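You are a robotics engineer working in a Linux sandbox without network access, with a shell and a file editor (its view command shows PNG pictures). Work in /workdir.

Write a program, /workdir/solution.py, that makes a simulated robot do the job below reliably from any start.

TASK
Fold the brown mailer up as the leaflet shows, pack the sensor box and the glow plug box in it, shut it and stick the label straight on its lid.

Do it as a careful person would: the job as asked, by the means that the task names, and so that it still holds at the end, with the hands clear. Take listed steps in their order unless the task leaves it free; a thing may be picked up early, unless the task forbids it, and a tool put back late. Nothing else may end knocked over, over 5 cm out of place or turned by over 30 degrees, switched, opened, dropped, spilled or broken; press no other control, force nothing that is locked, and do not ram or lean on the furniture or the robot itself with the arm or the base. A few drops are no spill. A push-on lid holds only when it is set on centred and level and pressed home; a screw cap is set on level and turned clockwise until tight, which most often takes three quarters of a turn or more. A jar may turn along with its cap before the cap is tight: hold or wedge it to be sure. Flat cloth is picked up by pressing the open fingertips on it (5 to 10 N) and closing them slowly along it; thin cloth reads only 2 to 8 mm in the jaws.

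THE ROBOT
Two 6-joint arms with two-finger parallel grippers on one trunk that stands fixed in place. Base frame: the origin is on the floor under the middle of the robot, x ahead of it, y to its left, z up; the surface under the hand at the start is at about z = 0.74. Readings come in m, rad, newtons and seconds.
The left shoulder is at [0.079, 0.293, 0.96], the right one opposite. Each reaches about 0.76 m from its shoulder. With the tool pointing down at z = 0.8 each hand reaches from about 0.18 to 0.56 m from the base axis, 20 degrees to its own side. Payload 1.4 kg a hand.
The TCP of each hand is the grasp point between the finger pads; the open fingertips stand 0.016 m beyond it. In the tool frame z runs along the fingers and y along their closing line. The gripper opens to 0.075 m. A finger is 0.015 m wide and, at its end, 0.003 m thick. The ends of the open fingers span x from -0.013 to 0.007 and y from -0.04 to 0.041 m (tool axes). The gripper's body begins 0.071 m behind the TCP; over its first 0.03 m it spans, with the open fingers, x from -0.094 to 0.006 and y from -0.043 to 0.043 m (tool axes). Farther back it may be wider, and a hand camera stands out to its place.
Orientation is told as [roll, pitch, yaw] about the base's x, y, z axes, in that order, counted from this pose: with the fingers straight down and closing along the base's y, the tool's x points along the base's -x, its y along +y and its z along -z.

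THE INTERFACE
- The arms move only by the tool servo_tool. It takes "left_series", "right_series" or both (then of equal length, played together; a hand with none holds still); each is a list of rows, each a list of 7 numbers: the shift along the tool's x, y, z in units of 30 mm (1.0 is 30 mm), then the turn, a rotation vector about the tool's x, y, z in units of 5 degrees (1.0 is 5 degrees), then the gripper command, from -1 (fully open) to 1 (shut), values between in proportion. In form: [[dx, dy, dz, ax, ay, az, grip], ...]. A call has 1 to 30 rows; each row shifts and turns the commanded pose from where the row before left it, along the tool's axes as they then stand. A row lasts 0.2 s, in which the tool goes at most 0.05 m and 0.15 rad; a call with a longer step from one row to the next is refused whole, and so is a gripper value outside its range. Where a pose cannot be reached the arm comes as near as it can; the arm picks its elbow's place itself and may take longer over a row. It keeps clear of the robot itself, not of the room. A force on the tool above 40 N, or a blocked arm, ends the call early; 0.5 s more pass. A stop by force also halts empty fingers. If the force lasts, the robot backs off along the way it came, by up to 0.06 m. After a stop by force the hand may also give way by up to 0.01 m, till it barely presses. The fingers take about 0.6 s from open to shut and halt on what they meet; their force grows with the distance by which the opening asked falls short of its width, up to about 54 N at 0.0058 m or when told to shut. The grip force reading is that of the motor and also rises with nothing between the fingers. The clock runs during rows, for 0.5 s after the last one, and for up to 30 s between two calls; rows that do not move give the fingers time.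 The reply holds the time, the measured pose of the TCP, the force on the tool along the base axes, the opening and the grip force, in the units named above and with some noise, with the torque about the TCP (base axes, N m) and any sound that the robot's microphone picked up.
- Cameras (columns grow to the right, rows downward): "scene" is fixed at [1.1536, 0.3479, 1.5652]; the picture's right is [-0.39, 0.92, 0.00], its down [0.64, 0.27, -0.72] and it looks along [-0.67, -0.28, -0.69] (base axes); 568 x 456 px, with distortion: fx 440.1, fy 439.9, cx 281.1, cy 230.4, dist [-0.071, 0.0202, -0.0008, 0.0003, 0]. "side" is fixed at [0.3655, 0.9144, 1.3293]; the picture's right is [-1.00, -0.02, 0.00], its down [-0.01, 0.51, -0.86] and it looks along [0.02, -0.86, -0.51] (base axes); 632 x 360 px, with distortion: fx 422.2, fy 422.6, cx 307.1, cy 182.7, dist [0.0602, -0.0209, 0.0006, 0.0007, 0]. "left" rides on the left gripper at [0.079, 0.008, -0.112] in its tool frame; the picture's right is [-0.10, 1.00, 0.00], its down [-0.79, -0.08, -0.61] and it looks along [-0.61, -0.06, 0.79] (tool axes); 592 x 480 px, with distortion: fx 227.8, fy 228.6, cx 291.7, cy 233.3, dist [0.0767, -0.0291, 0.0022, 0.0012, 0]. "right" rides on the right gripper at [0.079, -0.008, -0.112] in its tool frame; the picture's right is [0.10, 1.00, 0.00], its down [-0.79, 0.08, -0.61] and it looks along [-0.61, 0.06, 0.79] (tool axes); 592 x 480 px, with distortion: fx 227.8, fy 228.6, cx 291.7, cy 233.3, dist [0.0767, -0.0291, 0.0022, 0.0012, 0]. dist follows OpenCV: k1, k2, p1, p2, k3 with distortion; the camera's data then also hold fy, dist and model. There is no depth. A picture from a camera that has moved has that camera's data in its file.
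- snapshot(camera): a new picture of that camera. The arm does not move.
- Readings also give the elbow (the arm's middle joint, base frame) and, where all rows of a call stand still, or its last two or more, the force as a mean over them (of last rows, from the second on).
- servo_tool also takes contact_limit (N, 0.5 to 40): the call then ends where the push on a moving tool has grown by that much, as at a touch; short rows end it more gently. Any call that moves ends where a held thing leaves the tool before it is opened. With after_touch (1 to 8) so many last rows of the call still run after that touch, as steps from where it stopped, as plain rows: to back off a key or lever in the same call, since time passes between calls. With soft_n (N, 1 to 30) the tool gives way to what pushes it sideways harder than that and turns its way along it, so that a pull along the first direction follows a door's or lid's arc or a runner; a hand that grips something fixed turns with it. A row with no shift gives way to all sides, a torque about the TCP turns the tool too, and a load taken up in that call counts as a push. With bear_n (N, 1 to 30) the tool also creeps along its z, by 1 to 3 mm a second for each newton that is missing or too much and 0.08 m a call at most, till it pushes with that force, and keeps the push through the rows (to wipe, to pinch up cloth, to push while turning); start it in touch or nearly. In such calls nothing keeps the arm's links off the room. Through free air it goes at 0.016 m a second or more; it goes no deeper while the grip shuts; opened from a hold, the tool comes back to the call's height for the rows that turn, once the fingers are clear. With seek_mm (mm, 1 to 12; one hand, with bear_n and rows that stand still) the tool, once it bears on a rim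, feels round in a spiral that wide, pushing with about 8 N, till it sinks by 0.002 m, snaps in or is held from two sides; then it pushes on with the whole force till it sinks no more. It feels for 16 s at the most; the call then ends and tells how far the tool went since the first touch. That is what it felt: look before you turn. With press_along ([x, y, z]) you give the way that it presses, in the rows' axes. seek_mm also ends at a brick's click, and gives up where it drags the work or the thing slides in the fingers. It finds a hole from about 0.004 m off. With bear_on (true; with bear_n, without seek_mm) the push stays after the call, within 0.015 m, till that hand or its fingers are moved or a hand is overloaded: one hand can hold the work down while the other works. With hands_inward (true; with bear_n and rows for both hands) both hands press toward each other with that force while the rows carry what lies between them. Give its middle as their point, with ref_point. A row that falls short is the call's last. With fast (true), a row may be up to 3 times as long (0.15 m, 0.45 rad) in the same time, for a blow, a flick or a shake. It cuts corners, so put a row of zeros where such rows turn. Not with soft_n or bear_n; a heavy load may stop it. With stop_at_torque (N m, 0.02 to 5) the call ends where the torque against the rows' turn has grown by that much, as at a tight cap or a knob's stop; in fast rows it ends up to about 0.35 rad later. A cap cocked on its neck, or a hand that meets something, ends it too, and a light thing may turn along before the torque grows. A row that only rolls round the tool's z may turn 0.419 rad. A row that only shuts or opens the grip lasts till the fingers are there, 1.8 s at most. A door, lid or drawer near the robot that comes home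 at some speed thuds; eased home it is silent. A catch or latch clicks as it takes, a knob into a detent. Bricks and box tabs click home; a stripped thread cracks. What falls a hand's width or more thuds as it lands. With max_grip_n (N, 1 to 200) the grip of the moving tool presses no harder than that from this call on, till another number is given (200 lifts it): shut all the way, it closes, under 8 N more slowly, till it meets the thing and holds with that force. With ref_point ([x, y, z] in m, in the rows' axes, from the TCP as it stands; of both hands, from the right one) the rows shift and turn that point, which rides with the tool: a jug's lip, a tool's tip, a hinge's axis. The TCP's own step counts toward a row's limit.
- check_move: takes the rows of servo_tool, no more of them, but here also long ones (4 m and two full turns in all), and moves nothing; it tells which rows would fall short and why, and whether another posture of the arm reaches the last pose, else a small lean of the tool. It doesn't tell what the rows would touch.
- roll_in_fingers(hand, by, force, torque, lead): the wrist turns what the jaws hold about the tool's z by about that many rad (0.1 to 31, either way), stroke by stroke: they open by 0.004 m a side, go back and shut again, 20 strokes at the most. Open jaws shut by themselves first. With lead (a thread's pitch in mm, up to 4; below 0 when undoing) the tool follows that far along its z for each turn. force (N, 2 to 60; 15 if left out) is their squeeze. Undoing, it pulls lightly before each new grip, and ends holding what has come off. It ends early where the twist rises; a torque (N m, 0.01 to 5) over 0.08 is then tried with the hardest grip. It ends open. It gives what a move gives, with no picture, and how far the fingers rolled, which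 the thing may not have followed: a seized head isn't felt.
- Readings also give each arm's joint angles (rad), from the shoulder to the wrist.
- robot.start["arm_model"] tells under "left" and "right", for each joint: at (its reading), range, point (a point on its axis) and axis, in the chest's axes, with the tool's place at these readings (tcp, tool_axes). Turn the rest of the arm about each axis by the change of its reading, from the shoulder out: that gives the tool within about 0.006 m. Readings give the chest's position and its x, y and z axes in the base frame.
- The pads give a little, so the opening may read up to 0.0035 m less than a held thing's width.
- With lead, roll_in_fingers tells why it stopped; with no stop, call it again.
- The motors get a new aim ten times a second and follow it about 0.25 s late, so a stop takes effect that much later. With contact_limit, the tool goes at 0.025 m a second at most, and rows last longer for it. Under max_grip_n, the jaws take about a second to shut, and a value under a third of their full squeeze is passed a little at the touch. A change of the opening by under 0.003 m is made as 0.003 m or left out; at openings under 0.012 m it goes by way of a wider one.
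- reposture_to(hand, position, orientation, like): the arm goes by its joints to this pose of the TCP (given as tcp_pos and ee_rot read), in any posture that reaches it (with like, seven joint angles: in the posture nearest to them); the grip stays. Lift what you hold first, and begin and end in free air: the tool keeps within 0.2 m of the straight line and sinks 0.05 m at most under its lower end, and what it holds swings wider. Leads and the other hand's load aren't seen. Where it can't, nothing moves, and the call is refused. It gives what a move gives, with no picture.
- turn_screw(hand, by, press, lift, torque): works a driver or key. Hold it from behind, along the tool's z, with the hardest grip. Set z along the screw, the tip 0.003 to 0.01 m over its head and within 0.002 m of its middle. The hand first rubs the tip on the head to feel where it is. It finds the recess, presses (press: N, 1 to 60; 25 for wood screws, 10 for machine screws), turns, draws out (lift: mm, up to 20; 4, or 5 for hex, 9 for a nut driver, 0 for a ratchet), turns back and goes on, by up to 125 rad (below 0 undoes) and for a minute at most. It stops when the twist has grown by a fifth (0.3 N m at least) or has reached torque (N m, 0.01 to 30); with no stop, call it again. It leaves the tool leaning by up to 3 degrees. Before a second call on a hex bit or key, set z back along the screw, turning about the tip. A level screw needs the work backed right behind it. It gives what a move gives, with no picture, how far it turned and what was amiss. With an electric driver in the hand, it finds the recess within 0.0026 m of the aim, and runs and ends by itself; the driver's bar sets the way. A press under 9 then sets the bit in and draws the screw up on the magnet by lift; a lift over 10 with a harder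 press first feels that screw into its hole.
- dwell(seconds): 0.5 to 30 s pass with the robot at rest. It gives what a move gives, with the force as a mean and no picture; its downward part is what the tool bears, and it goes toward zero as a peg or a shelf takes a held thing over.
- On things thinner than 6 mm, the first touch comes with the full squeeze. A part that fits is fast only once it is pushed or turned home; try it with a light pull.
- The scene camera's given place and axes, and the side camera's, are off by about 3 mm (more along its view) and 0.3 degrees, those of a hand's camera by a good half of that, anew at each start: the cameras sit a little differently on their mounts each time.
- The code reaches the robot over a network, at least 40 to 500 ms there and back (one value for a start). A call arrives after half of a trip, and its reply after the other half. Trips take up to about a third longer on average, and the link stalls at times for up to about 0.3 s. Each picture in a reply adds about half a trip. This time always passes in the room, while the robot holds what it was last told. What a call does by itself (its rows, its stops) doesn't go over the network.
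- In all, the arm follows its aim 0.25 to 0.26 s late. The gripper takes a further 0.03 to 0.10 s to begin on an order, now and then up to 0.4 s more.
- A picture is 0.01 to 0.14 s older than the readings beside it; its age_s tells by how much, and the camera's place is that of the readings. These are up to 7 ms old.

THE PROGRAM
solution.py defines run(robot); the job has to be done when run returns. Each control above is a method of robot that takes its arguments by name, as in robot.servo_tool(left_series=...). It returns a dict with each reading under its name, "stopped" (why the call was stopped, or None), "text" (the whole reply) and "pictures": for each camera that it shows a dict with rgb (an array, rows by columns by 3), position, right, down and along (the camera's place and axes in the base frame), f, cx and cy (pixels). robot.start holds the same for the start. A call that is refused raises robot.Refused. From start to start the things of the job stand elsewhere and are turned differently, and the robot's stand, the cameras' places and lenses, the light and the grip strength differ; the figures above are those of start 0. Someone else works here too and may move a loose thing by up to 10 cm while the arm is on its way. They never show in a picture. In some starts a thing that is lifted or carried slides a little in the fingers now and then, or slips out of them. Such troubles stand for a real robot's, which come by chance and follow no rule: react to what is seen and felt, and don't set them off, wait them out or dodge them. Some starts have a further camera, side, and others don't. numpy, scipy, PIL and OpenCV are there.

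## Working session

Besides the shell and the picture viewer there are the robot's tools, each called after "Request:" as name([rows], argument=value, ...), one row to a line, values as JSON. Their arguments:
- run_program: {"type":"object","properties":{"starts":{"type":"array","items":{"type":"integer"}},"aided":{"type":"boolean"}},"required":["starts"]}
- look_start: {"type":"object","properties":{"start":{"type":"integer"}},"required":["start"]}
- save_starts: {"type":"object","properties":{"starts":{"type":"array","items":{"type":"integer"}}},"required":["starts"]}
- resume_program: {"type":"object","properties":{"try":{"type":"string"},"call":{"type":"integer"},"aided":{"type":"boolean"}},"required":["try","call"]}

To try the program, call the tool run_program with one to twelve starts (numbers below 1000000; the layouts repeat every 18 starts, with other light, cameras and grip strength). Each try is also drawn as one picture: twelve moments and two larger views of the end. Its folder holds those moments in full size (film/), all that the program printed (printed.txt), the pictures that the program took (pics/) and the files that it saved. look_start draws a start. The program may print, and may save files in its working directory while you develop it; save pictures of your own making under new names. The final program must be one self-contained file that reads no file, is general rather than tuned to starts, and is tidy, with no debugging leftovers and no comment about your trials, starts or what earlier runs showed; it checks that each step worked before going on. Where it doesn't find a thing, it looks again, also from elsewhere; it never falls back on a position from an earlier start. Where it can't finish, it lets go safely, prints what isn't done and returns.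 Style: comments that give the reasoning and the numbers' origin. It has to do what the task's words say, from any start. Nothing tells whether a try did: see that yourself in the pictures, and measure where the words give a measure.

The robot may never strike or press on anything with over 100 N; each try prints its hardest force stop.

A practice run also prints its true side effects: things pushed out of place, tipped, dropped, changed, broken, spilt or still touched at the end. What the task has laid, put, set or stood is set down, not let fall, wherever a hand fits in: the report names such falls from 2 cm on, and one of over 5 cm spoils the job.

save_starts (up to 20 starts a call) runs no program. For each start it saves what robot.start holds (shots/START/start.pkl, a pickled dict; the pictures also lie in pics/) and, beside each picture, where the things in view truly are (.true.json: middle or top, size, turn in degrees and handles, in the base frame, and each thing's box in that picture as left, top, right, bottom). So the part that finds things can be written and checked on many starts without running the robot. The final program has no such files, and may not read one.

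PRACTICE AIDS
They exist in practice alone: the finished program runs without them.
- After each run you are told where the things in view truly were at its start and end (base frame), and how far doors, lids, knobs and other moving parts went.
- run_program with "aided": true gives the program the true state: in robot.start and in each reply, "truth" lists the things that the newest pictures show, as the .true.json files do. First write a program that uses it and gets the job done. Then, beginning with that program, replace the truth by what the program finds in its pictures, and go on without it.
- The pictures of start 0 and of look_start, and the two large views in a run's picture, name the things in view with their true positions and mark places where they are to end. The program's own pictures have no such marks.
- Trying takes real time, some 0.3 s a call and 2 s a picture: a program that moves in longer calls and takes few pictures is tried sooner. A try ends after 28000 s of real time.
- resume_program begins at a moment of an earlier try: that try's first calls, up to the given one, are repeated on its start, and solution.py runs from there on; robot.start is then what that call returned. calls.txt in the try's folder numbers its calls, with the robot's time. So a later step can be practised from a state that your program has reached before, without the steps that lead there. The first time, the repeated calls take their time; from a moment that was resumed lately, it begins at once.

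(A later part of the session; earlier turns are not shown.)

```bash
cd /workdir && cat src/50_rig.py src/20_kin.py src/25_shape.py
```

```text
# ------------------------------------------------------------------ moving the arms

FULL_OPENING = 0.075
ROWS_PER_CALL, ROW_TIME = 30, 0.2
# Ways round things, shortest first: how far the hand rises, draws back toward its shoulder and steps aside.
DETOURS = sorted(((rise, back, aside) for rise in (0, 0.04, 0.1, 0.18, 0.25) for back in (0, 0.05, 0.11)
                  for aside in (0, 0.06, 0.14)), key=lambda way: np.dot(way, [1, 1.2, 1.4]))
# Friction keeps each joint this far behind its aim (rad), so the aim is led by as much.
LAG = np.array([0.003, 0.012, 0.010, 0.006, 0.006, 0.006])
# N m per rad between a joint and its aim, from pressing on the table and reading the force.
STIFFNESS = np.array([80.0, 80.0, 80.0, 10.0, 10.0, 10.0])
# Rad per N m between a motor and its link: pressed on the table, the tips read 3 to 8 mm too low.
FLEX = np.array([0.0005, 0.0007, 0.0005, 0.008, 0.010, 0.010])


def tool(point, to_camera, lean=0.0, toward=None):
    """A fingertip pose. Upright, the fingers point down and the camera stands out along to_camera;
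    from there the wrist is leant by `lean` degrees toward the level direction `toward`."""
    x = unit([to_camera[0], to_camera[1], 0])
    R = np.array([x, np.cross(-Z, x), -Z]).T
    if lean:
        R = turn(rad(lean) * np.cross(Z, unit(x if toward is None else toward))) @ R
    return pose(point, R)


class Aim:
    """A waypoint: the fingertips' pose, the opening (None keeps it), and the force and torque
    that they are to put on the work there."""

    def __init__(self, at, width=None, force=(0, 0, 0), torque=(0, 0, 0)):
        self.at, self.width, self.push = at, width, np.r_[force, torque].astype(float)

    def within(self, frame):
        R = frame[:3, :3]
        return Aim(frame @ self.at, self.width, R @ self.push[:3], R @ self.push[3:])

    def moved(self, d):
        return Aim(shifted(self.at, d), self.width)

    def pushing(self, force):
        return Aim(self.at, self.width, force)


class Arm:
    """What is known of one arm's command; the rows of servo_tool are steps from the last one."""

    def __init__(self, chain, joints):
        self.chain, self.width = chain, FULL_OPENING
        self.restart(joints)

    def restart(self, joints):
        self.q = joints.copy()              # where the joints are meant to be
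        self.push = np.zeros(6)
        self.lead = np.zeros(6)             # against friction
        self.late = False
        self.aim = self.chain.tip(joints)   # the pose that the robot has been given

    @property
    def knot(self):
        return np.r_[self.q, self.push, self.width]

    def wound(self, knot):
        """The joint aims that make the soft joints deliver a knot's force."""
        return knot[:6] + self.chain.jacobian(knot[:6]).T @ knot[6:12] * (1 / STIFFNESS + FLEX)

    def bend(self):
        """How much farther the motors have turned than the links, under the present force."""
        return self.chain.jacobian(self.q).T @ self.push * FLEX

    def row(self, knot):
        """The row that leads to a knot of a path: six joint positions, force, torque and opening."""
        self.lead = np.clip(self.lead + 2 * (knot[:6] - self.q), -LAG, LAG)
        self.q, self.push, self.width = knot[:6], knot[6:12], knot[12]
        aim = self.chain.tip(np.clip(self.wound(knot) + self.lead, *(self.chain.range + [0.004, -0.004]).T))
        # A row may not be longer than 0.05 m and 0.15 rad; what is left over goes into the next.
        length = max(np.divide(gap(self.aim @ inverse(TIP), aim @ inverse(TIP)), [0.045, 0.14]))
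        self.late = length > 1
        aim = between(self.aim, aim, 1 / length) if self.late else aim
        step = TIP @ inverse(self.aim) @ aim @ inverse(TIP)
        self.aim = aim
        grip = np.clip(1 - 2 * self.width / FULL_OPENING, -1, 1)
        return [*(step[:3, 3] / 0.03).tolist(), *(deg(turn_of(step[:3, :3])) / 5).tolist(), float(grip)]


class Rig:
    """The robot, moved in true base-frame poses of the fingertips."""

    def __init__(self, robot):
        self.robot, self.reading = robot, robot.start
        chest = np.array(self.reading["chest position"])
        self.chains = {hand: Chain(self.reading["arm_model"][hand], chest) for hand in HANDS}
        self.arms = {hand: Arm(self.chains[hand], self.joints(hand)) for hand in HANDS}
        self.tracker = Tracker(self.chains)
        self.fixed_cameras = [c for c in ("scene", "side") if c in robot.start["pictures"]]

    def joints(self, hand):
        return np.array(self.reading[hand + "_joint angles"])[JOINTS]

    def width(self, hand):
        return self.reading[hand + "_gripper_width"]

    def force(self, hand):
        return np.array(self.reading[hand + "_contact_force"])

    def tip(self, hand):
        """Where the fingertips are."""
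        return self.chains[hand].tip(self.joints(hand) - self.arms[hand].bend(), self.tracker[hand])

    def goal(self, hand):
        """Where they were last sent."""
        return self.chains[hand].tip(self.arms[hand].q, self.tracker[hand])

    def behind(self, hand):
        return (self.goal(hand) - self.tip(hand))[:3, 3]

    def view(self, camera, picture=None):
        picture = picture or self.robot.snapshot(camera=camera)["pictures"][camera]
        view = View(camera, picture, {hand: self.joints(hand) for hand in HANDS})
        self.tracker.place(view)
        return view

    def plan(self, hand, aims, speed):
        """Knots, a row apart, along straight lines through the aims."""
        arm, error = self.arms[hand], self.tracker[hand]
        knot, last, path = arm.knot, self.goal(hand), []
        for aim in aims:
            start, end = knot[6:], np.r_[aim.push, knot[12] if aim.width is None else aim.width]
            change = end - start
            distance, angle = gap(last, aim.at)
            distance = max(distance, np.linalg.norm(change[:3]) / 700)   # the arm gives about 700 N/m
            angle += 0.02 * np.linalg.norm(change[:3])                   # and the wrist up to 0.02 rad/N
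            rows = max(distance / (speed * ROW_TIME), angle / min(0.11, speed * ROW_TIME * 8), abs(change[6]) / 0.025)
            rows = max(1, int(np.ceil(rows - 1e-6)))
            for i in range(1, rows + 1):
                q = arm.chain.solve(between(last, aim.at, i / rows), error)
                if arm.chain.margin(q) < 0:
                    raise Failed(f"the {hand} hand cannot reach where it has to go")
                knot = np.r_[q, start + change * i / rows]
                path.append(knot)
            last = aim.at
        return path

    def balls(self, hand, q=None, width=None):
        """Balls that fill an arm where it is meant to be, or at other joint readings."""
        arm, error = self.arms[hand], self.tracker[hand]
        q = (arm.q if q is None else q) + arm.chain.offsets(arm.q, error)
        centres, radii = arm_balls(arm.chain, q, arm.width if width is None else width)
        return apply(arm.chain.foot(error), centres), radii

    def check_room(self, paths):
        balls = {hand: self.balls(hand, paths[hand][:, :6], paths[hand][:, 12].max()) if hand in paths
                 else self.balls(hand) for hand in HANDS}
        # The robot itself judges the poses that it is given, which lie up to 9 cm beyond a pressing hand.
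        given = [arm_balls(self.chains[hand], np.array([self.arms[hand].wound(knot) for knot in path]), path[:, 12].max())
                 for hand, path in paths.items()]
        if apart(*balls.values()).min() < 0.006 or min(clearance(b, [BEAM]).min() for b in [*balls.values(), *given]) < 0.002:
            raise Failed("the arm would touch the robot")

    def play(self, paths, **options):
        """Runs joint paths of one or both arms together; the shorter one is stretched."""
        count = max(len(path) for path in paths.values())
        for hand, path in paths.items():
            knots = np.vstack([self.arms[hand].knot, path])
            at = np.linspace(0, len(path), count + 1)[1:]
            paths[hand] = np.array([np.interp(at, np.arange(len(knots)), column) for column in knots.T]).T
        self.check_room(paths)
        rows = {hand: [self.arms[hand].row(knot) for knot in path] for hand, path in paths.items()}
        while any(self.arms[hand].late for hand in paths):
            count += 1
            for hand, path in paths.items():
                rows[hand].append(self.arms[hand].row(path[-1]))
        for first in range(0, count, ROWS_PER_CALL):
            series = {hand + "_series": rows[hand][first:first + ROWS_PER_CALL] for hand in paths}
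            self.reading = self.robot.servo_tool(**series, **options)
            short = [hand for hand in paths if any(key.startswith(hand + " hand out of reach") for key in self.reading)]
            if self.reading["stopped"] or short:
                # The robot has dropped the old command and goes on from where the arm stands.
                holds = {hand: [self.arms[hand].knot] for hand in HANDS if hand not in paths and self.arms[hand].push.any()}
                for hand in HANDS if self.reading["stopped"] else paths:
                    self.arms[hand].restart(self.joints(hand))
                if holds and self.reading["stopped"]:
                    self.play({hand: path * 3 for hand, path in holds.items()})
                return False
        return True

    def move(self, hand, aims, speed=0.15, **options):
        return self.move_both({hand: aims}, speed, **options)

    def move_both(self, ways, speed=0.15, **options):
        return self.play({hand: self.plan(hand, aims, speed) for hand, aims in ways.items()}, **options)

    def grip(self, hand, width, **options):
        self.play({hand: [np.r_[self.arms[hand].knot[:12], width]]}, **options)

    def correction(self, hand, axes):
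        """The change of force, along the given axes, that would bring the fingertips to their goal."""
        J = self.chains[hand].jacobian(self.arms[hand].q)[:3]
        give = axes @ (J * (1 / STIFFNESS + FLEX)) @ J.T @ axes.T
        return np.linalg.solve(give, axes @ self.behind(hand)) @ axes

    def drive(self, hand, aims, step=0.014, axes=(X, Y, Z), limit=16.0, tolerance=0.003, tries=3, **options):
        """Follows a path against a load; tells whether the hand got to its end. The arm gives
        3 to 7 mm a newton, so after each short step the force is raised by what it fell behind."""
        arm, axes = self.arms[hand], np.array(axes)
        stops, last, width = [], self.goal(hand), arm.width
        for aim in aims:
            n = max(1, int(np.ceil(np.dot(gap(last, aim.at), [1, 0.05]) / step - 0.3)))
            new = width if aim.width is None else aim.width
            stops += [Aim(between(last, aim.at, t), width + t * (new - width)) for t in np.arange(1, n + 1) / n]
            last, width = aim.at, new
        for i, stop in enumerate(stops + (stops[-1:] or [Aim(last)]) * tries):
            if i >= len(stops) and np.linalg.norm(axes @ self.behind(hand)) < tolerance:
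                return True
            force = arm.push[:3] + 0.9 * self.correction(hand, axes)
            if not self.move(hand, [stop.pushing(force * min(1, limit / (np.linalg.norm(force) + 1e-9)))], 0.1, **options):
                return False
        return np.linalg.norm(axes @ self.behind(hand)) < 2 * tolerance

    def travel(self, hand, aim, obstacles, room=0.015):
        """Goes through free air, joint by joint, by the first of some detours that keeps clear."""
        arm, chain, error = self.arms[hand], self.chains[hand], self.tracker[hand]
        width = arm.width if aim.width is None else aim.width
        ends = self.goal(hand), aim.at
        last = chain.solve(aim.at, error)
        if chain.margin(last) < 0:
            raise Failed(f"the {hand} hand cannot reach where it has to go")
        other, best = self.balls(OTHER[hand]), (-room, None)
        for rise, back, aside in DETOURS:
            level = max(T[2, 3] for T in ends) + rise
            stops = [chain.solve(shifted(T, Z * (level - T[2, 3]) - SIDE[hand] * aside * Y
                                         + back * unit((chain.point[0] - T[:3, 3]) * [1, 1, 0])), error)
                     for T in ends if rise or back or aside]
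            stops = [arm.q] + [np.clip(q, *(chain.range + [0.05, -0.05]).T) for q in stops if not np.isnan(q).any()] + [last]
            q = np.vstack([np.linspace(a, b, self._rows(chain, a, b) + 1)[1:] for a, b in zip(stops, stops[1:])])
            balls = self.balls(hand, np.vstack([arm.q, q]), max(width, arm.width))
            to_robot = np.minimum(clearance(balls, [BEAM]), apart(balls, other) - 0.012)
            if to_robot[1:].min() < 0.003:
                continue
            # Near its ends a way may be as tight as the ends themselves are.
            gaps = np.minimum(clearance(balls, obstacles), to_robot)
            slack = 0.002 * np.arange(len(gaps)) - 0.004
            allowed = np.minimum(room, np.minimum(gaps[0] + slack, gaps[-1] + slack[::-1]))
            best = max(best, ((gaps - allowed).min(), q), key=lambda pair: pair[0])
            if best[0] >= 0:
                break
        q = best[1]
        if q is None:
            raise Blocked(f"the {hand} hand finds no free way")
        return self.play({hand: np.c_[q, np.zeros((len(q), 6)), np.linspace(arm.width, width, len(q) + 1)[1:]]})

    @staticmethod
    def _rows(chain, a, b):
        """Rows for a move between two joint positions, at 0.2 m and 0.6 rad a second at most."""
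        poses = chain.tip(np.linspace(a, b, 7))
        return 1 + int(6 * max(max(np.divide(gap(A, B), [0.04, 0.12])) for A, B in zip(poses, poses[1:])))


# ------------------------------------------------------------------ kinematics

JOINTS = [0, 1, 3, 4, 5, 6]        # the third of the seven listed joints is fixed
TIP = pose([0, 0, 0.016])          # fingertips in the tool frame; all hand poses below are of this point
LINK_KG = np.array([0, 1.2, 0.8, 0.4, 0.35, 0.8])   # rough masses, only to give the sag its shape

# What separates an arm's readings from where it truly is, with the spread expected of each term:
# joint zero errors, tilt and shift of the arm's foot, sag of joints 2 to 5 per N m of gravity
# load, and the seat of the hand camera (turn, shift).
ARM_SPREAD = np.r_[[0.012, 0.025, 0.03, 0.045, 0.03, 0.03], [0.02, 0.02, 0.001], [0.005] * 3,
                   [0.001, 0.003, 0.015, 0.015], [0.004] * 3, [0.0018] * 3]
NO_ERROR = np.zeros(len(ARM_SPREAD))


class Chain:
    """One arm as a chain of six turning joints, from robot.start["arm_model"].

    Joint angles and poses may come in stacks, so that many can be judged at once.
    """

    def __init__(self, model, chest):
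        self.at = np.array(model["at"])[JOINTS]
        self.range = np.array(model["range"])[JOINTS]
        self.point = np.array(model["point"])[JOINTS] + chest
        self.axis = unit(np.array(model["axis"])[JOINTS])
        self.skew = np.cross(np.eye(3), self.axis[:, None])
        axes = Rotation.from_matrix(np.array(model["tool_axes"]).T).as_matrix()
        self.tool = pose(np.array(model["tcp"]) + chest, axes) @ TIP
        self.rest_load = self.load(self.at)
        # With the upper arm upright and all else level and ahead, the links' lengths can be read off.
        T, points, _ = self.links(rad([0, 0, 90, 0, 90, 0]))
        self.mirror = np.array([1, np.sign(self.axis[0, 2]), 1])
        self.shoulder, self.upper, self.fore = points[1] - points[0], points[2] - points[1], points[3] - points[2]
        self.wrist = points[4, 0] - points[3, 0]
        self.hub = apply(inverse(T), points[3] + self.wrist * X)     # where the last two axes cross

    def links(self, q):
        """Fingertip pose, and a point and the direction of each joint's axis."""
        a = (q - self.at)[..., None, None]
        steps = np.zeros(q.shape + (4, 4))
        steps[..., :3, :3] = np.eye(3) + np.sin(a) * self.skew + (1 - np.cos(a)) * (self.skew @ self.skew)
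        steps[..., :3, 3] = self.point - (steps[..., :3, :3] @ self.point[..., None])[..., 0]
        steps[..., 3, 3] = 1
        for i in range(1, 6):
            steps[..., i, :, :] = steps[..., i - 1, :, :] @ steps[..., i, :, :]
        R = steps[..., :3, :3]
        points = (R @ self.point[..., None])[..., 0] + steps[..., :3, 3]
        return steps[..., 5, :, :] @ self.tool, points, (R @ self.axis[..., None])[..., 0]

    def load(self, q):
        """Gravity's torque on each joint."""
        T, points, axes = self.links(q)
        centres = np.vstack([points[1:], apply(T, [-0.044, 0, -0.135])])
        moment = np.cumsum((LINK_KG[:, None] * centres)[::-1], 0)[::-1]
        lever = moment - np.cumsum(LINK_KG[::-1])[::-1, None] * points
        return 9.8 * (axes[:, 1] * lever[:, 0] - axes[:, 0] * lever[:, 1])

    def offsets(self, q, error):
        sag = np.r_[0, error[12:16], 0] * (self.load(q) - self.rest_load)
        return error[:6] + sag

    def foot(self, error):
        return shifted(about(self.point[0], error[6:9]), error[9:12])

    def tip(self, q, error=None):
        """Fingertip pose at joint readings q: as read, or the true one if the errors are given."""
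        if error is None:
            return self.links(q)[0]
        return self.foot(error) @ self.links(q + self.offsets(q, error))[0]

    def jacobian(self, q):
        T, points, axes = self.links(q)
        return np.vstack([np.cross(axes, T[:3, 3] - points).T, axes.T])

    def angles(self, T):
        """The joint angles of a faultless arm for a fingertip pose; NaN beyond its length."""
        hub = (T[..., :3, :3] @ self.hub + T[..., :3, 3] - self.point[0]) * self.mirror
        x, z = T[..., :3, 0] * self.mirror, T[..., :3, 2] * self.mirror
        out = unit(hub * [1, 1, 0])
        pitch = wrap(np.arctan2(-z[..., 2], (z * out).sum(-1)) - np.pi / 2) + np.pi / 2
        r = (hub * out).sum(-1) - self.shoulder[0] - self.wrist * np.cos(pitch)
        h = hub[..., 2] - self.shoulder[2] + self.wrist * np.sin(pitch)
        a, b, c = np.linalg.norm(self.upper), np.linalg.norm(self.fore), np.hypot(r, h)
        cosine = (a * a + c * c - b * b) / (2 * a * c)
        lift = np.arctan2(r, h) - np.arccos(np.where(np.abs(cosine) < 0.995, cosine, np.nan))
        fore = np.arctan2(a * np.cos(lift) - h, r - a * np.sin(lift)) + np.arctan2(self.fore[2], self.fore[0])
        x0 = -out * np.sin(pitch)[..., None] - Z * np.cos(pitch)[..., None]
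        return np.stack([np.arctan2(hub[..., 1], hub[..., 0]), lift, fore - lift + np.pi / 2, pitch - fore,
                         np.arccos((z * np.cross(Z, out)).sum(-1)),
                         np.arctan2((np.cross(x0, x) * z).sum(-1), (x0 * x).sum(-1))], -1)

    def solve(self, T, error):
        """The joint readings at which the fingertips truly have this pose."""
        q = self.angles(inverse(self.foot(error)) @ T)
        return q - self.offsets(q - error[:6], error)

    def margin(self, q):
        """Radians left to the nearest joint end; negative for what cannot be reached."""
        return np.nan_to_num(np.minimum(q - self.range[:, 0], self.range[:, 1] - q).min(-1), nan=-1.0)


# ------------------------------------------------------------------ the robot's shape

def _hand_balls():
    """Balls (x, y, z, radius in mm, from the fingertips) that fill a hand with its fingers shut.

    The outline was measured in pictures that one hand took of the other.
    """
    balls = [(2, 0, -5, 5), (-1, 0, -17, 9), (-1, 0, -33, 12), (-20, 0, -33, 10), (-38, 0, -50, 11)]
    balls += [(x, y, -55, 13) for x in (-1, -20) for y in (-7, 7)]                       # fingers
    balls += [(x, y, -83, 17) for x in (-80, -55, -28, -3) for y in (-31, -10, 10, 31)]  # slide plate
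    balls += [(x, y, -66, 10) for x in (-86, -65) for y in (-14, 14)] + [(-82, 0, -110, 17)]
    balls += [(-44, 0, z, 31) for z in (-120, -145, -170)]                               # wrist
    balls += [(x, 0, -137, 7) for x in (0, 20, 40, 60)] + [(86, 0, -136, 19)]            # camera on its stalk
    return np.array(balls, float) / 1000


HAND_BALLS = _hand_balls()
FINGER_BALLS = 9


def block(frame, low, high):
    """An obstacle: a box between two corners in a frame."""
    return inverse(frame), np.array(low, float), np.array(high, float)


BEAM = block(np.eye(4), [-0.08, -0.435, 0.807], [0.163, 0.435, 0.857])     # the trunk's cross beam


def arm_balls(chain, q, width):
    """Centres and radii of balls that fill an arm from the elbow on, at true joint angles q."""
    T, points, axes = chain.links(q)
    fingers, spread = HAND_BALLS[:FINGER_BALLS], np.array([0, width / 2, 0, 0])
    hand = np.vstack([fingers + spread, fingers - spread, HAND_BALLS[FINGER_BALLS:]])
    hub = T[..., :3, :3] @ chain.hub + T[..., :3, 3]
    elbow, wrist, out = points[..., 2, :], points[..., 3, :], unit(points[..., 4, :] - hub)
    arm = [elbow + t * (wrist - elbow) for t in np.linspace(0, 1, 9)]
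    arm += [hub + out * d for d in (0, 0.03, 0.055)] + [(hub + wrist) / 2]
    centres = hand[:, :3] @ np.swapaxes(T[..., :3, :3], -1, -2) + T[..., None, :3, 3]
    return np.concatenate([centres, np.stack(arm, -2)], -2), np.r_[hand[:, 3], [0.034] * len(arm)]


def apart(a, b):
    """The gap between two sets of balls."""
    distance = np.linalg.norm(a[0][..., :, None, :] - b[0][..., None, :, :], axis=-1)
    return (distance - a[1][:, None] - b[1]).min((-1, -2))


def clearance(balls, blocks):
    """The gap between a set of balls and the nearest of some obstacles."""
    least = np.ones(balls[0].shape[:-2])
    for back, low, high in blocks:
        centres = apply(back, balls[0])
        outside = np.maximum(low - centres, centres - high)
        distance = np.linalg.norm(np.maximum(outside, 0), axis=-1) + np.minimum(outside.max(-1), 0)
        least = np.minimum(least, (distance - balls[1]).min(-1))
    return least
```

```bash
cd /workdir && cat dev/harness.py dev/x9.py dev/x9a.py dev/rel.py dev/show.py dev/lib.py tmp/b2.py tmp/f.sh
```

```text
# ================= DEV HARNESS =================
import pickle, base64, traceback, zlib
np.set_printoptions(precision=1,suppress=True,linewidth=200)
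class Spy:
    def __init__(s,robot):
        s.r=robot; s.start=robot.start; s.n=0; s.log=[]; s.truth={}; s.last=robot.start; s.rig=None; s.tag=''
        s.note(robot.start)
    def note(s,r):
        for t in r.get('truth') or []: s.truth[t['name']]=t
    def __getattr__(s,name):
        f=getattr(s.r,name)
        def call(**kw):
            s.n+=1
            r=f(**kw)
            e=dict(n=s.n,name=name,kw=kw,tag=s.tag,r={k:v for k,v in r.items() if k not in('pictures','text','truth')})
            if name=='snapshot':
                c=kw['camera']; p=dict(r['pictures'][c]); p['rgb']=cv2.imencode('.png',np.asarray(p['rgb']))[1].tobytes(); e['pic']=p; e['truth']=r.get('truth'); s.note(r)
                e['q']={h:np.array(s.last[h+'_joint angles'])[JOINTS] for h in HANDS}; e['w']={h:s.last[h+'_gripper_width'] for h in HANDS}
            elif 'time_s' in r:
                s.last=r
                x=[f'{k}: {v}' for k,v in r.items() if k not in s.start and 'allow' not in k and 'mean force' not in k and 'stops so far' not in k and not k.startswith('stopped in') and k not in('truth','pictures')]
                if r['stopped'] or x: print(f'   [{s.n}] !!',r['stopped'] or '',*x)
                if STRICT and (r['stopped'] and 'force' in r['stopped'] or any('out of reach' in k for k in r)): s.log.append(e); raise RuntimeError('short')
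            if s.rig is not None:
                e['x']=s.rig.tracker.x.copy(); e['qd']={h:s.rig.arms[h].q.copy() for h in HANDS}; e['lead']={h:s.rig.arms[h].lead.copy() for h in HANDS}; e['push']={h:s.rig.arms[h].push.copy() for h in HANDS}
                if name=='snapshot': e['cov']=s.rig.tracker.cov.astype('f8').copy()
            s.log.append(e)
            return r
        return call
SPY=None; CKPT={}; STRICT=True
def say(*a): print(f'[{SPY.n} t={SPY.last["time_s"]:.0f}]',*a)
def dump_state(g):
    d={k:v for k,v in g.__dict__.items() if k not in('robot','chains','arms','tracker','reading','fixed_cameras','film','show') and not callable(v)}
    return dict(n=SPY.n,x=g.tracker.x.copy(),cov=g.tracker.cov.copy(),arms={h:{k:(v.copy() if hasattr(v,'copy') else v) for k,v in a.__dict__.items() if k!='chain'} for h,a in g.arms.items()},
                model=SPY.model,chest=SPY.chest,cams=g.fixed_cameras,extra=pickle.loads(pickle.dumps(d)),reading={k:v for k,v in SPY.last.items() if k not in('pictures','truth')},truth=dict(SPY.truth))
def ckpt(g,name):
    CKPT[name]=dump_state(g); SPY.tag=name; print(f'== ckpt {name} call {SPY.n} t={SPY.last["time_s"]:.0f}')
TRUE={n:'brown mailer '+{'front':'front wall','back':'back wall','tuck':'tuck flap'}.get(n,n).replace('outer','outer wall').replace('inner','inner wall').replace('top','wall top').replace('wing','lid wing') for n in CREASES}
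def short(n): return ''.join(w[0] for w in n.split()).upper() if ' ' in n else n
def true_state():
    m=SPY.truth['brown mailer']; return np.r_[m['centre'][:2],rad(m['yaw']),[rad(SPY.truth.get(TRUE[n],{}).get('now',0)) for n in CREASES]]
LAST=np.zeros(3+len(CREASES))
def text(x,diff=False):
    keep=np.abs(x-LAST)>0.012 if diff else np.abs(x)>0.035
    t=(f'({x[0]*1000:.0f},{x[1]*1000:.0f},{deg(x[2]):.0f}) ' if not diff or np.abs((x-LAST)[:3]*[1,1,0.1]).max()>0.0015 else '')
    if diff:
        LAST[3:][keep[3:]]=x[3:][keep[3:]]
        if t: LAST[:3]=x[:3]
    return t+' '.join(f'{short(n)}={deg(a):.0f}' for n,a,k in zip(CREASES,x[3:],keep[3:]) if k)
def true_text():
    m=SPY.truth.get('brown mailer')
    return text(true_state(),True)+(f" TILT {m['tilt']} z {m['centre'][2]}" if m['tilt'] else '') if m else ''
def peek(g,*cams,tag=''):
    old=SPY.tag; SPY.tag=tag or old
    for c in cams or ('scene',): SPY.snapshot(camera=c)
    SPY.tag=old; say(tag,'|',true_text())
def where(g,h,tag=''):
    M=inverse(g.tracker.frame); a=apply(M,g.tip(h)[:3,3])*1000; b=apply(M,g.goal(h)[:3,3])*1000
    say(tag,h,'at',a,'off',a-b,'F',M[:3,:3]@g.force(h),'w %.1f'%(g.width(h)*1000))
def run(robot):
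    global SPY
    SPY=Spy(robot)
    st=pickle.loads(zlib.decompress(base64.b64decode(RESUME))) if RESUME else None
    if st:
        SPY.start=dict(st['reading']); SPY.start.update(arm_model=st['model'],pictures={c:None for c in st['cams']}); SPY.start['chest position']=st['chest']; SPY.n=st['n']; SPY.last=SPY.start; SPY.truth=st['truth']
    SPY.model=SPY.start['arm_model']; SPY.chest=SPY.start['chest position']
    g=make(SPY); SPY.rig=g
    if st:
        g.tracker.x=st['x']; g.tracker.cov=st['cov']; g.__dict__.update(st['extra'])
        for h in HANDS: g.arms[h].__dict__.update(st['arms'][h])
    try: experiment(g)
    except Exception: traceback.print_exc(limit=-4)
    ckpt(g,'end')
    pickle.dump(dict(log=SPY.log,ckpt=CKPT,model=SPY.model,chest=SPY.chest,start=None if st else robot.start),open('log.pkl','wb'))
class Aided(Job):
    film=('scene',)
    def look(s,*cams):
        old=SPY.tag; SPY.tag='look'; views=[s.view(c) for c in cams or s.fixed_cameras+list(HANDS)]; SPY.tag=old
        x=true_state(); tr=s.tracker
        for n in ('sensor box','glow plug box'):
            t=SPY.truth[n]; h=np.array(t['size'])/2; s.things[n]=block(pose([*t['centre'][:2],TABLE],turn(Z*rad(t['yaw']))),h*[-1,-1,0],h*[1,1,2])
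            if np.linalg.norm(t['centre'][:2]-x[:2])<0.08: del s.things[n]; print('   ',n,apply(inverse(pose([*x[:2],TABLE],turn(Z*x[2]))),t['centre'])*1000,'%.0f'%wrap(t['yaw']-deg(x[2]),180),t['tilt'])
        t=SPY.truth['label']; s.things.setdefault('feeder',block(pose(t['centre'],turn(Z*rad(t['yaw']))),mm(-62,-42,-75),mm(62,105,12)))
        if np.linalg.norm(x[:2]-tr.x[:2])>0.003 or abs(wrap(x[2]-tr.x[2]))>rad(1.2): tr.expect_place(x[:3],0.001,rad(0.5))
        else: tr.loosen(0.001,rad(0.3))
        for n,a in zip(CREASES,x[3:]): tr.expect(n,deg(a),0.5)
        f=tr.update(views,(6,4,3,3)); say('look %.2f'%f,true_text(),'err',(tr.x[:2]-x[:2])*1000,'%.1f'%deg(tr.x[2]-x[2]))
    show=None
    def trace(s,label,az=None,el=None):
        if s.show is not None and label not in s.show: return
        M=s.tracker.frame[:3,:3].T; t=''
        for h in HANDS:
            if 0.01<np.abs(s.arms[h].push[:3]).max() and abs(s.arms[h].push[2]+HOLD_N)>0.01: t+=f" {h[0]} off{-M@s.behind(h)*1000} F{M@s.arms[h].push[:3]} "
        t+=' w%.1f/%.1f'%(s.width('left')*1000,s.width('right')*1000)
        if az is not None:
            old=SPY.tag; SPY.tag=label
            for c in s.film: SPY.snapshot(camera=c)
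            SPY.tag=old; t+=' | '+true_text()
        say(label,t.replace('[ ','[').replace('  ',' '))
def make(robot): return (Aided if AIDED else Job)(robot)
AIDED=True
def calibrate(g):
    tr=g.tracker; S=g.robot.start['pictures']
    v=g.view('scene',S['scene']); pl,sc=find_blank([v],tr); tr.expect_place(pl,0.01,0.05); tr.update([v])
    for h in HANDS: tr.update([g.view(h,S[h])],(30,20,12,8,5,3,3))
    fits=[]
    for h in HANDS:
        s=-SIDE[h]; g.park(OTHER[h])
        for d,a,lean,tw in [((0,0.04,0.15),180,0,0),((0.02,0.04,0.11),130,35,130),((0.0,0.07,0.12),80,20,160),((0.04,0.08,0.11),160,45,75),((-0.03,0.04,0.11),220,35,120),((0.0,0.12,0.10),170,25,-110)]:
            for t in np.linspace(0,1,8):
                c=np.r_[tr.x[:2]*(1-t)+t*np.array([0.36,s*0.12]),TABLE]; T=tool(c+np.array(d)*[1,s,1],heading(s*rad(a)),lean,heading(s*rad(tw))); q=g.chains[h].angles(T)
                if g.chains[h].margin(q)>0.2 and clearance(arm_balls(g.chains[h],q,0),[BEAM])>0.03: break
            g.reach(h,Aim(T,0)); fits.append(tr.update([g.view(h)]))
    g.park(h); say('cal',np.array(fits)*100,text(tr['mailer']),'true',true_text())
def experiment(g):
    g.film=('scene',); g.show=('tuck','pinch','shut','free')
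    g.hold('left',rim_aim('left'),20,mm(-25,0,35))
    g.tuck_in('right'); g.let_go('left',mm(-25,0,35)); g.park('left'); g.park('right'); g.look(); g.robot.dwell(seconds=30); g.look('scene'); ckpt(g,'shut')
def experiment(g):
    g.film=('left',); g.look(); g.hold_side('left',np.array([0.405,0.02,rad(-90)])); g.release('left'); g.park('left'); g.look()
    n='glow plug box'; g.lay_in(n,2,8,g.take(n)); g.push_forward(); g.look('left')
    n='sensor box'; g.lay_in(n,24,17,g.take(n)); g.look('left'); ckpt(g,'packed')
import sys; sys.path.insert(0,'/workdir/dev')
from lib import *
# rel.py run hand panel first last : both fingertips in a panel's true frame
TRUE={n:'brown mailer '+{'front':'front wall','back':'back wall','tuck':'tuck flap'}.get(n,n).replace('outer','outer wall').replace('inner','inner wall').replace('top','wall top').replace('wing','lid wing') for n in CREASES}
D=load(sys.argv[1]); h=sys.argv[2]; T={}
for e in D['snaps']:
    for t in e['truth'] or []: T[t['name']]=t
    if not int(sys.argv[4])<=e['n']<=int(sys.argv[5]): continue
    m=T['brown mailer']; x=np.r_[m['centre'][:2],rad(m['yaw']),[rad(T.get(TRUE[n],{}).get('now',0)) for n in CREASES]]
    tr=Tracker(D['chains']); tr.x=e['x']; H=D['chains'][h].tip(e['q'][h],tr[h]); P=panel_poses(x)
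    tips=apply(H,np.array([[0,1,0],[0,-1,0]])*e['w'][h]/2)
    print(e['n'],e['tag'],*[(apply(inverse(P[n]),tips)*1000).round().astype(int).tolist() for n in sys.argv[3].split(',')],[round(deg(x[3+CREASES.index(n)])) for n in ('back','lid','tuck')])
import sys; sys.path.insert(0,'/workdir/dev')
from lib import *
# show.py run cols size [first last] [cams]   -> crops about the mailer for fixed cameras
D=load(sys.argv[1]); cols=int(sys.argv[2]); size=int(sys.argv[3]); lo=int(sys.argv[4]) if len(sys.argv)>4 else 0; hi=int(sys.argv[5]) if len(sys.argv)>5 else 1e9
cams=sys.argv[6].split(',') if len(sys.argv)>6 else None; span=float(sys.argv[7]) if len(sys.argv)>7 else 0.2
ims=[]
for e in D['snaps']:
    if not lo<=e['n']<=hi or (cams and cams!=['all'] and e['kw']['camera'] not in cams): continue
    v,tr=getview(D,e); im=v.rgb[:,:,::-1]
    if v.camera not in HANDS:
        c=np.r_[tr.x[:2],0.79]; uv=v.project(c); r=span*v.focal[0]/np.linalg.norm(c-v.eye); s=size/(2*r)
        im=cv2.warpAffine(im,np.array([[s,0,size/2-s*uv[0]],[0,s,size*0.4-s*uv[1]]]),(size,int(size*0.8)),flags=cv2.INTER_CUBIC)
    else: im=cv2.resize(im[::-1,::-1],(size,int(size*0.8)),interpolation=cv2.INTER_AREA)
    im=im.copy(); cv2.putText(im,f"{e['n']} {v.camera} {e['tag']}",(3,14),0,0.5,(0,0,255),2); ims.append(im)
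print(len(ims)); grid(ims,cols)
import glob, pickle, sys, json, os
sys.path.insert(0,'/workdir/tmp')
for _f in sorted(glob.glob('/workdir/src/*.py')): exec(compile(open(_f).read(),_f,'exec'))
np.set_printoptions(precision=2,suppress=True,linewidth=200)
def draw(view,state,sc=1):
    im=cv2.resize(view.rgb[:,:,::-1],None,fx=sc,fy=sc,interpolation=cv2.INTER_CUBIC); poses=panel_poses(state)
    frames = np.array([poses[name] for name in NAMES])[RIM_OWNER]
    P = np.einsum("nij,nj->ni", frames[:, :3, :3], RIM_PLACE) + frames[:, :3, 3]
    hid=hidden_by_panels(poses,view.eye,P,RIM_OWNER)
    for uv in view.project(P[~hid]): cv2.circle(im,tuple((((uv+0.5)*sc-0.5)*8).astype(int)),4,(255,0,0),-1,cv2.LINE_AA,3)
    return im
def grid(ims,cols,out='/workdir/tmp/a.png'):
    H=max(i.shape[0] for i in ims);W=max(i.shape[1] for i in ims)
    ims=[cv2.copyMakeBorder(np.ascontiguousarray(i),0,H-i.shape[0],0,W-i.shape[1],0) for i in ims]
    while len(ims)%cols: ims.append(np.zeros_like(ims[0]))
    cv2.imwrite(out,np.vstack([np.hstack(ims[i:i+cols]) for i in range(0,len(ims),cols)]))
def load(run):
    D=pickle.load(open(f'/workdir/runs/{run}/log.pkl','rb'))
    D['chains']={h:Chain(D['model'][h],np.array(D['chest'])) for h in HANDS}
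    D['snaps']=[e for e in D['log'] if 'pic' in e]
    return D
def getview(D,e):
    p=dict(e['pic']); p['rgb']=cv2.imdecode(np.frombuffer(p['rgb'],np.uint8),1)
    v=View(e['kw']['camera'],p,e['q']); tr=Tracker(D['chains']); tr.x=e['x'].copy(); tr.cov=e['cov'].copy(); tr.place(v); v.widths=e['w']
    return v,tr
import sys; sys.path.insert(0,'/workdir/dev')
from bench import *
ckpt=lambda g,n:keep(b,g,n); say=print
exec(open('/workdir/dev/x9.py').read())
if len(sys.argv)>1: b,g=again(sys.argv[1]); g.look()
else: b,g=start((0.466,0.002,-77),{'front':89,'back':89,'lid':-15,'tuck':20,'inner':90,'ear':90,'outer':90,'top':90},{'sensor box':(0.391,0.435,rad(142)),'glow plug box':(0.537,0.412,rad(44))})
with trial(b): experiment(g)
sed 's/LFE=[0-9]* LBE=[0-9]*//;s/LO=[0-9]* LT=[0-9]* LI=[0-9]* RFE=[0-9]* RBE=[0-9]*//;s/RO=[0-9]* RT=[0-9]* RI=[0-9]*//;s/up -*0 tilt 0 //;s/  */ /g' | grep -v 'box \['
```

```bash
cd /workdir && cat src/40_vision.py
```

```text
# ------------------------------------------------------------------ pictures

class View:
    """One picture, its lens, and the camera's pose (read at first, then corrected)."""

    def __init__(self, camera, picture, joints):
        self.camera, self.joints = camera, joints
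        self.rgb = np.asarray(picture["rgb"])
        self.height, self.width = self.rgb.shape[:2]
        self.focal = np.array([picture["f"], picture.get("fy", picture["f"])])
        self.centre = np.array([picture["cx"], picture["cy"]])
        self.dist = np.array(picture.get("dist", np.zeros(5)), float)
        axes = np.array([picture[k] for k in ("right", "down", "along")], float).T
        self.read = pose(picture["position"], Rotation.from_matrix(axes).as_matrix())
        self.pose = self.read
        self.jitter = np.zeros(6)
        # Logarithms turn the light's strength and a camera's colour cast into plain offsets.
        logs = np.log(self.rgb.astype(np.float32) + 6)
        self.warmth = cv2.GaussianBlur(logs[..., 0] - logs[..., 2], (0, 0), 0.7)
        self.light = cv2.GaussianBlur(logs.mean(-1), (0, 0), 0.6)

    @property
    def eye(self):
        return self.pose[:3, 3]

    def project(self, P):
        """Pixels of base-frame points; those far outside the view land far outside the picture."""
        c = (np.asarray(P, float) - self.eye) @ self.pose[:3, :3]
        xy = c[..., :2] / np.maximum(c[..., 2:], 1e-3)
        x, y = xy[..., 0], xy[..., 1]
        r2 = x * x + y * y
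        near = np.minimum(r2, 3.0)      # the distortion polynomial holds only inside the picture
        k1, k2, p1, p2, k3 = self.dist
        radial = 1 + near * (k1 + near * (k2 + near * k3))
        fade = near / np.maximum(r2, 1e-12)
        u = x * radial + fade * (2 * p1 * x * y + p2 * (r2 + 2 * x * x))
        v = y * radial + fade * (2 * p2 * x * y + p1 * (r2 + 2 * y * y))
        return np.clip(np.stack([u, v], -1) * self.focal + self.centre, -2e4, 2e4)

    def rays(self, uv):
        """Base-frame directions through pixels."""
        K = np.array([[self.focal[0], 0, self.centre[0]], [0, self.focal[1], self.centre[1]], [0, 0, 1]])
        xy = cv2.undistortPoints(np.asarray(uv, float).reshape(-1, 1, 2), K, self.dist)[:, 0]
        return unit(np.c_[xy, np.ones(len(xy))] @ self.pose[:3, :3].T)

    def on_level(self, uv, z):
        """Where the rays through pixels meet the level z."""
        d = self.rays(uv)
        return self.eye + d * ((z - self.eye[2]) / np.minimum(d[:, 2], -1e-6))[:, None]

    def holds(self, uv, border=3):
        return ((uv[..., 0] > border) & (uv[..., 0] < self.width - 1 - border)
                & (uv[..., 1] > border) & (uv[..., 1] < self.height - 1 - border))

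    @staticmethod
    def sample(image, uv, order=1):
        return map_coordinates(image, [uv[..., 1], uv[..., 0]], order=order, mode="nearest")

    def fill(self, mask, P, value=1):
        cv2.fillPoly(mask, [np.round(self.project(P) * 8).astype(np.int32)], value, shift=3)


def hidden_by_panels(poses, eye, P, owner):
    """Which of the points P lie behind a panel other than their own."""
    hidden = np.zeros(len(P), bool)
    for k, name in enumerate(NAMES):
        back = inverse(poses[name])
        e, p = apply(back, eye), apply(back, P)
        rise = p[:, 2] - e[2]
        t = (CARD / 2 - e[2]) / np.where(np.abs(rise) < 1e-9, 1e-9, rise)
        ahead = (owner != k) & (t > 0) & ((1 - t) * np.linalg.norm(p - e, axis=1) > 0.004)
        hit = (e + t[:, None] * (p - e))[:, :2]
        a = PANELS[name][3]
        b = np.roll(a, -1, 0)
        spans = (a[:, 1] > hit[:, 1:]) != (b[:, 1] > hit[:, 1:])
        cross = a[:, 0] + (hit[:, 1:] - a[:, 1]) * (b[:, 0] - a[:, 0]) / np.where(b[:, 1] == a[:, 1], 1, b[:, 1] - a[:, 1])
        hidden |= ahead & ((spans & (hit[:, :1] < cross)).sum(1) % 2 == 1)
    return hidden


def mailer_mask(view, poses):
    mask = np.zeros((view.height, view.width), np.uint8)
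    for name in NAMES:
        for z in (0, CARD):
            view.fill(mask, apply(poses[name], np.c_[OUTLINES[name], np.full(len(OUTLINES[name]), z)]))
    return cv2.morphologyEx(mask, cv2.MORPH_CLOSE, np.ones((3, 3), np.uint8))


def silhouette(view, poses):
    """Points of the model that lie on its outline in this picture, with their outward pixel directions."""
    frames = np.array([poses[name] for name in NAMES])[RIM_OWNER]
    P = np.einsum("nij,nj->ni", frames[:, :3, :3], RIM_PLACE) + frames[:, :3, 3]
    N = np.einsum("nij,nj->ni", frames[:, :3, :3], RIM_NORMAL)
    up = frames[:, :3, 2]
    uv = view.project(P)
    along = view.project(P + 1e-4 * np.cross(up, N)) - uv
    n = unit(np.c_[along[:, 1], -along[:, 0]])
    n *= np.sign(((view.project(P + 1e-4 * N) - uv) * n).sum(1))[:, None]
    # Of the card's two faces, the one that stands farther out draws the outline.
    P = P + up * (CARD / 2) * np.sign(((view.project(P + 1e-4 * up) - uv) * n).sum(1))[:, None]
    uv = view.project(P)
    mask = mailer_mask(view, poses)
    free = view.holds(uv, 5)
    for d in (2.0, 4.0):
        free &= view.sample(mask, uv + d * n, 0) == 0
    return P[free], n[free], RIM_OWNER[free]


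def find_edges(view, P, n, reach, blocked):
    """Pixel offsets along n to where brown card ends, and which of them were found."""
    steps = np.arange(-reach - 3, reach + 3.01, 0.5)
    line = view.project(P)[:, None] + steps[None, :, None] * n[:, None]
    warmth, light = view.sample(view.warmth, line), view.sample(view.light, line)
    usable = view.holds(line, 1) & (view.sample(blocked, line, 0) == 0)
    # Card is about 0.45 warmer than the table; the dark gripper and the shadowed floor give no edge.
    drop = (warmth[:, :-6] - warmth[:, 6:]) * usable[:, :-6] * usable[:, 6:]
    drop *= (light[:, 6:] > np.log(55)) & (light[:, :-6] > np.log(28))
    steps = steps[3:-3]
    best = np.clip(np.argmax(drop * (1 - 0.35 * np.abs(steps) / reach), 1), 3, len(steps) - 4)
    rows, window = np.arange(len(P))[:, None], best[:, None] + np.arange(-3, 4)
    peak = drop[rows[:, 0], best]
    weight = np.maximum(drop[rows, window] - 0.5 * peak[:, None], 1e-6)
    seen = usable[:, len(usable[0]) // 2] if len(P) else np.zeros(0, bool)
    return (weight * steps[window]).sum(1) / weight.sum(1), peak > 0.17, seen


ANCESTRY = np.zeros((len(NAMES), len(CREASES)), bool)
for _k, _name in enumerate(NAMES):
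    while _name != "floor":
        ANCESTRY[_k, CREASES.index(_name)] = True
        _name = PANELS[_name][0]


def twist_pose(T, twist):
    """T shifted by twist[:3] and turned in place by twist[3:]."""
    return pose(T[:3, 3] + twist[:3], turn(twist[3:]) @ T[:3, :3])


class Tracker:
    """One Kalman filter for the mailer, both arms' errors and the fixed cameras' errors.

    The mailer's outline is known, so each picture of it both finds the mailer and
    calibrates the camera that took it, and with a hand camera the arm.
    """

    def __init__(self, chains):
        self.chains = chains
        spreads = {"mailer": np.r_[0.1, 0.1, 1.0, np.full(len(CREASES), 1e-3)]}
        spreads.update({hand: ARM_SPREAD for hand in HANDS})
        spreads.update({camera: np.r_[[0.004] * 3, [rad(0.3)] * 3] for camera in ("scene", "side")})
        ends = np.cumsum([len(s) for s in spreads.values()])
        self.part = {key: slice(end - len(s), end) for (key, s), end in zip(spreads.items(), ends)}
        self.x = np.zeros(ends[-1])
        self.cov = np.diag(np.concatenate(list(spreads.values())) ** 2)

    def __getitem__(self, key):
        return self.x[self.part[key]]

    @property
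    def frame(self):
        return pose([self.x[0], self.x[1], TABLE], turn(Z * self.x[2]))

    def angle(self, crease):
        return deg(self.x[3 + CREASES.index(crease)])

    def doubt(self, crease):
        i = 3 + CREASES.index(crease)
        return deg(np.sqrt(self.cov[i, i]))

    def _forget(self, i, value, spread):
        self.x[i] = value
        self.cov[i, :] = self.cov[:, i] = 0
        self.cov[i, i] = spread ** 2

    def expect(self, crease, angle, spread):
        """Start afresh on a crease that has been worked on (degrees)."""
        self._forget(3 + CREASES.index(crease), rad(angle), rad(spread))

    def expect_place(self, place, spread, turn_spread):
        for i, s in enumerate((spread, spread, turn_spread)):
            self._forget(i, place[i], s)

    def loosen(self, spread, turn_spread):
        """The mailer may have slid by about this much."""
        self.cov[:3, :3] += np.diag([spread, spread, turn_spread]) ** 2

    def camera_pose(self, view, error=None):
        error = self[view.camera] if error is None else error
        if view.camera not in HANDS:
            return twist_pose(view.read, error)
        chain, q = self.chains[view.camera], view.joints[view.camera]
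        seat = inverse(chain.tip(q)) @ view.read
        return chain.tip(q, error) @ twist_pose(seat, np.r_[error[19:22], error[16:19]])

    def place(self, view):
        view.pose = twist_pose(self.camera_pose(view), view.jitter)

    def _camera_slope(self, view):
        """How the camera's pose changes with each of its error terms."""
        error = self[view.camera]
        T = self.camera_pose(view)
        moved = [self.camera_pose(view, error + 1e-5 * e) for e in np.eye(len(error))]
        return np.array([np.r_[M[:3, 3] - T[:3, 3], turn_of(M[:3, :3] @ T[:3, :3].T)] for M in moved]).T / 1e-5

    def robot_mask(self, view):
        """Pixels that the arms may cover, drawn as rows of discs along their links."""
        mask = np.zeros((view.height, view.width), np.uint8)
        for hand in HANDS:
            if hand == view.camera:
                continue
            chain, q = self.chains[hand], view.joints[hand]
            points, T = chain.links(q)[1], chain.tip(q, self[hand])
            wrist, palm = apply(T, [-0.044, 0, -0.17]), apply(T, [-0.044, 0, -0.10])
            rods = [(points[0], points[2], 0.055), (points[2], points[3], 0.055), (points[3], points[4], 0.05),
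                    (points[4], wrist, 0.045), (wrist, palm, 0.045)]
            for a, b, radius in rods:
                P = np.linspace(a, b, 12)
                depth = (P - view.eye) @ view.pose[:3, 2]
                for uv, d in zip(view.project(P), depth):
                    if d > 0.05 and view.holds(uv, -150):
                        cv2.circle(mask, tuple(uv.astype(int)), int(view.focal[0] * radius / d), 1, -1)
        return mask

    def _slopes(self, view, poses, P, n, owner):
        """Change of each point's pixel along n with the mailer's state and with the camera's pose."""
        uv = view.project(P)
        g = np.stack([((view.project(P + 1e-5 * e) - uv) * n).sum(1) for e in (X, Y, Z)], 1) / 1e-5
        moment = np.cross(P, g)
        columns = [g[:, 0], g[:, 1], (moment - np.cross(poses["floor"][:3, 3], g))[:, 2]]
        for i, name in enumerate(CREASES):
            point, axis = apply(poses[name], PANELS[name][1]), poses[name][:3, :3] @ PANELS[name][2]
            columns.append((moment - np.cross(point, g)) @ axis * ANCESTRY[owner, i])
        return np.array(columns).T, -np.c_[g, moment - np.cross(view.eye, g)]

    def update(self, views, reaches=(12, 8, 5, 3, 3)):
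        """Fit everything to the outline in these pictures, searching that many pixels round by round.

        Returns the share of the expected outline that was found in place.
        """
        prior, information = self.x.copy(), np.linalg.inv(self.cov)
        slope = [self._camera_slope(view) for view in views]
        blocked = []
        for view in views:
            self.place(view)
            blocked.append(self.robot_mask(view))
        # Play in the joints leaves each hand picture about 0.6 mm and 0.1 degrees off the arm's model.
        play = {True: np.r_[[0.0006] * 3, [rad(0.1)] * 3], False: np.r_[[0.0002] * 3, [rad(0.02)] * 3]}
        size, count = len(self.x), len(views)
        for reach in reaches:
            poses, found = panel_poses(self["mailer"]), []
            for view, mask in zip(views, blocked):
                self.place(view)
                P, n, owner = silhouette(view, poses)
                offset, good, seen = find_edges(view, P, n, reach, mask)
                by_mailer, by_camera = self._slopes(view, poses, P, n, owner)
                J = np.zeros((len(P), size + 6 * count))
                J[:, self.part["mailer"]] = by_mailer
                J[:, self.part[view.camera]] = by_camera @ slope[len(found)]
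                J[:, size + 6 * len(found):][:, :6] = by_camera
                found.append((J, offset, good, seen, owner))
            J, offset, good, seen, owner = (np.concatenate(part) for part in zip(*found))
            known = np.diag(np.r_[np.zeros(size), np.concatenate([play[v.camera in HANDS] for v in views]) ** -2.0])
            known[:size, :size] = information
            away = np.r_[self.x - prior, np.concatenate([view.jitter for view in views])]
            step, rest = np.zeros(len(away)), offset
            for _ in range(4):
                # Neighbouring points share their errors, so each counts as 1.2 px, not its true 0.3 px.
                weight = good / (1 + (rest / max(0.7, reach / 4)) ** 2) / max(1.2, reach / 3) ** 2
                normal = (J.T * weight) @ J + known
                step = np.linalg.solve(normal, (J.T * weight) @ offset - known @ away)
                rest = offset - J @ step
            self.x += step[:size]
            for view, jitter in zip(views, step[size:].reshape(-1, 6)):
                view.jitter = view.jitter + jitter
        self.cov = np.linalg.inv(normal)[:size, :size]
        for view in views:
            self.place(view)
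        return (good & (np.abs(rest) < 1.5)).sum() / max(1, (good | seen).sum())


def find_blank(views, tracker):
    """Rough x, y and yaw of the flat blank: its outline is slid and turned over a map of brown."""
    cell, cells = 0.005, 260
    origin = np.array([-0.15, -0.65])
    grid = np.stack(np.meshgrid(*[origin[i] + cell * np.arange(cells) for i in (0, 1)]), -1)
    level = np.dstack([grid, np.full(grid.shape[:2], TABLE + CARD)])
    votes = np.zeros(grid.shape[:2], np.float32)
    for view in views:
        tracker.place(view)
        uv = view.project(level)
        light, warmth = view.sample(view.light, uv), view.sample(view.warmth, uv)
        usable = view.holds(uv) & (view.sample(tracker.robot_mask(view), uv, 0) == 0)
        table = usable & (light > np.percentile(light[usable], 75))
        extra = warmth - np.median(warmth[table])
        votes += usable * (light > np.median(light[table]) - 1.1) * np.clip((extra - 0.22) / 0.1, -1, 1)
    best, half = (-np.inf,), 62
    for yaw in rad(np.arange(-180, 180, 3)):
        shape = np.zeros((2 * half + 1,) * 2, np.uint8)
        for name in NAMES:
            corners = PANELS[name][3] @ turn(Z * yaw)[:2, :2].T / cell + half
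            cv2.fillPoly(shape, [np.round(corners * 8).astype(np.int32)], 1, shift=3)
        pattern = 2.0 * shape - cv2.dilate(shape, np.ones((9, 9), np.uint8))
        score = cv2.matchTemplate(votes, pattern.astype(np.float32), cv2.TM_CCORR)
        row, column = np.unravel_index(np.argmax(score), score.shape)
        best = max(best, (score[row, column] / shape.sum(), *(origin + cell * (np.array([column, row]) + half)), yaw))
    return np.array(best[1:]), best[0]
```

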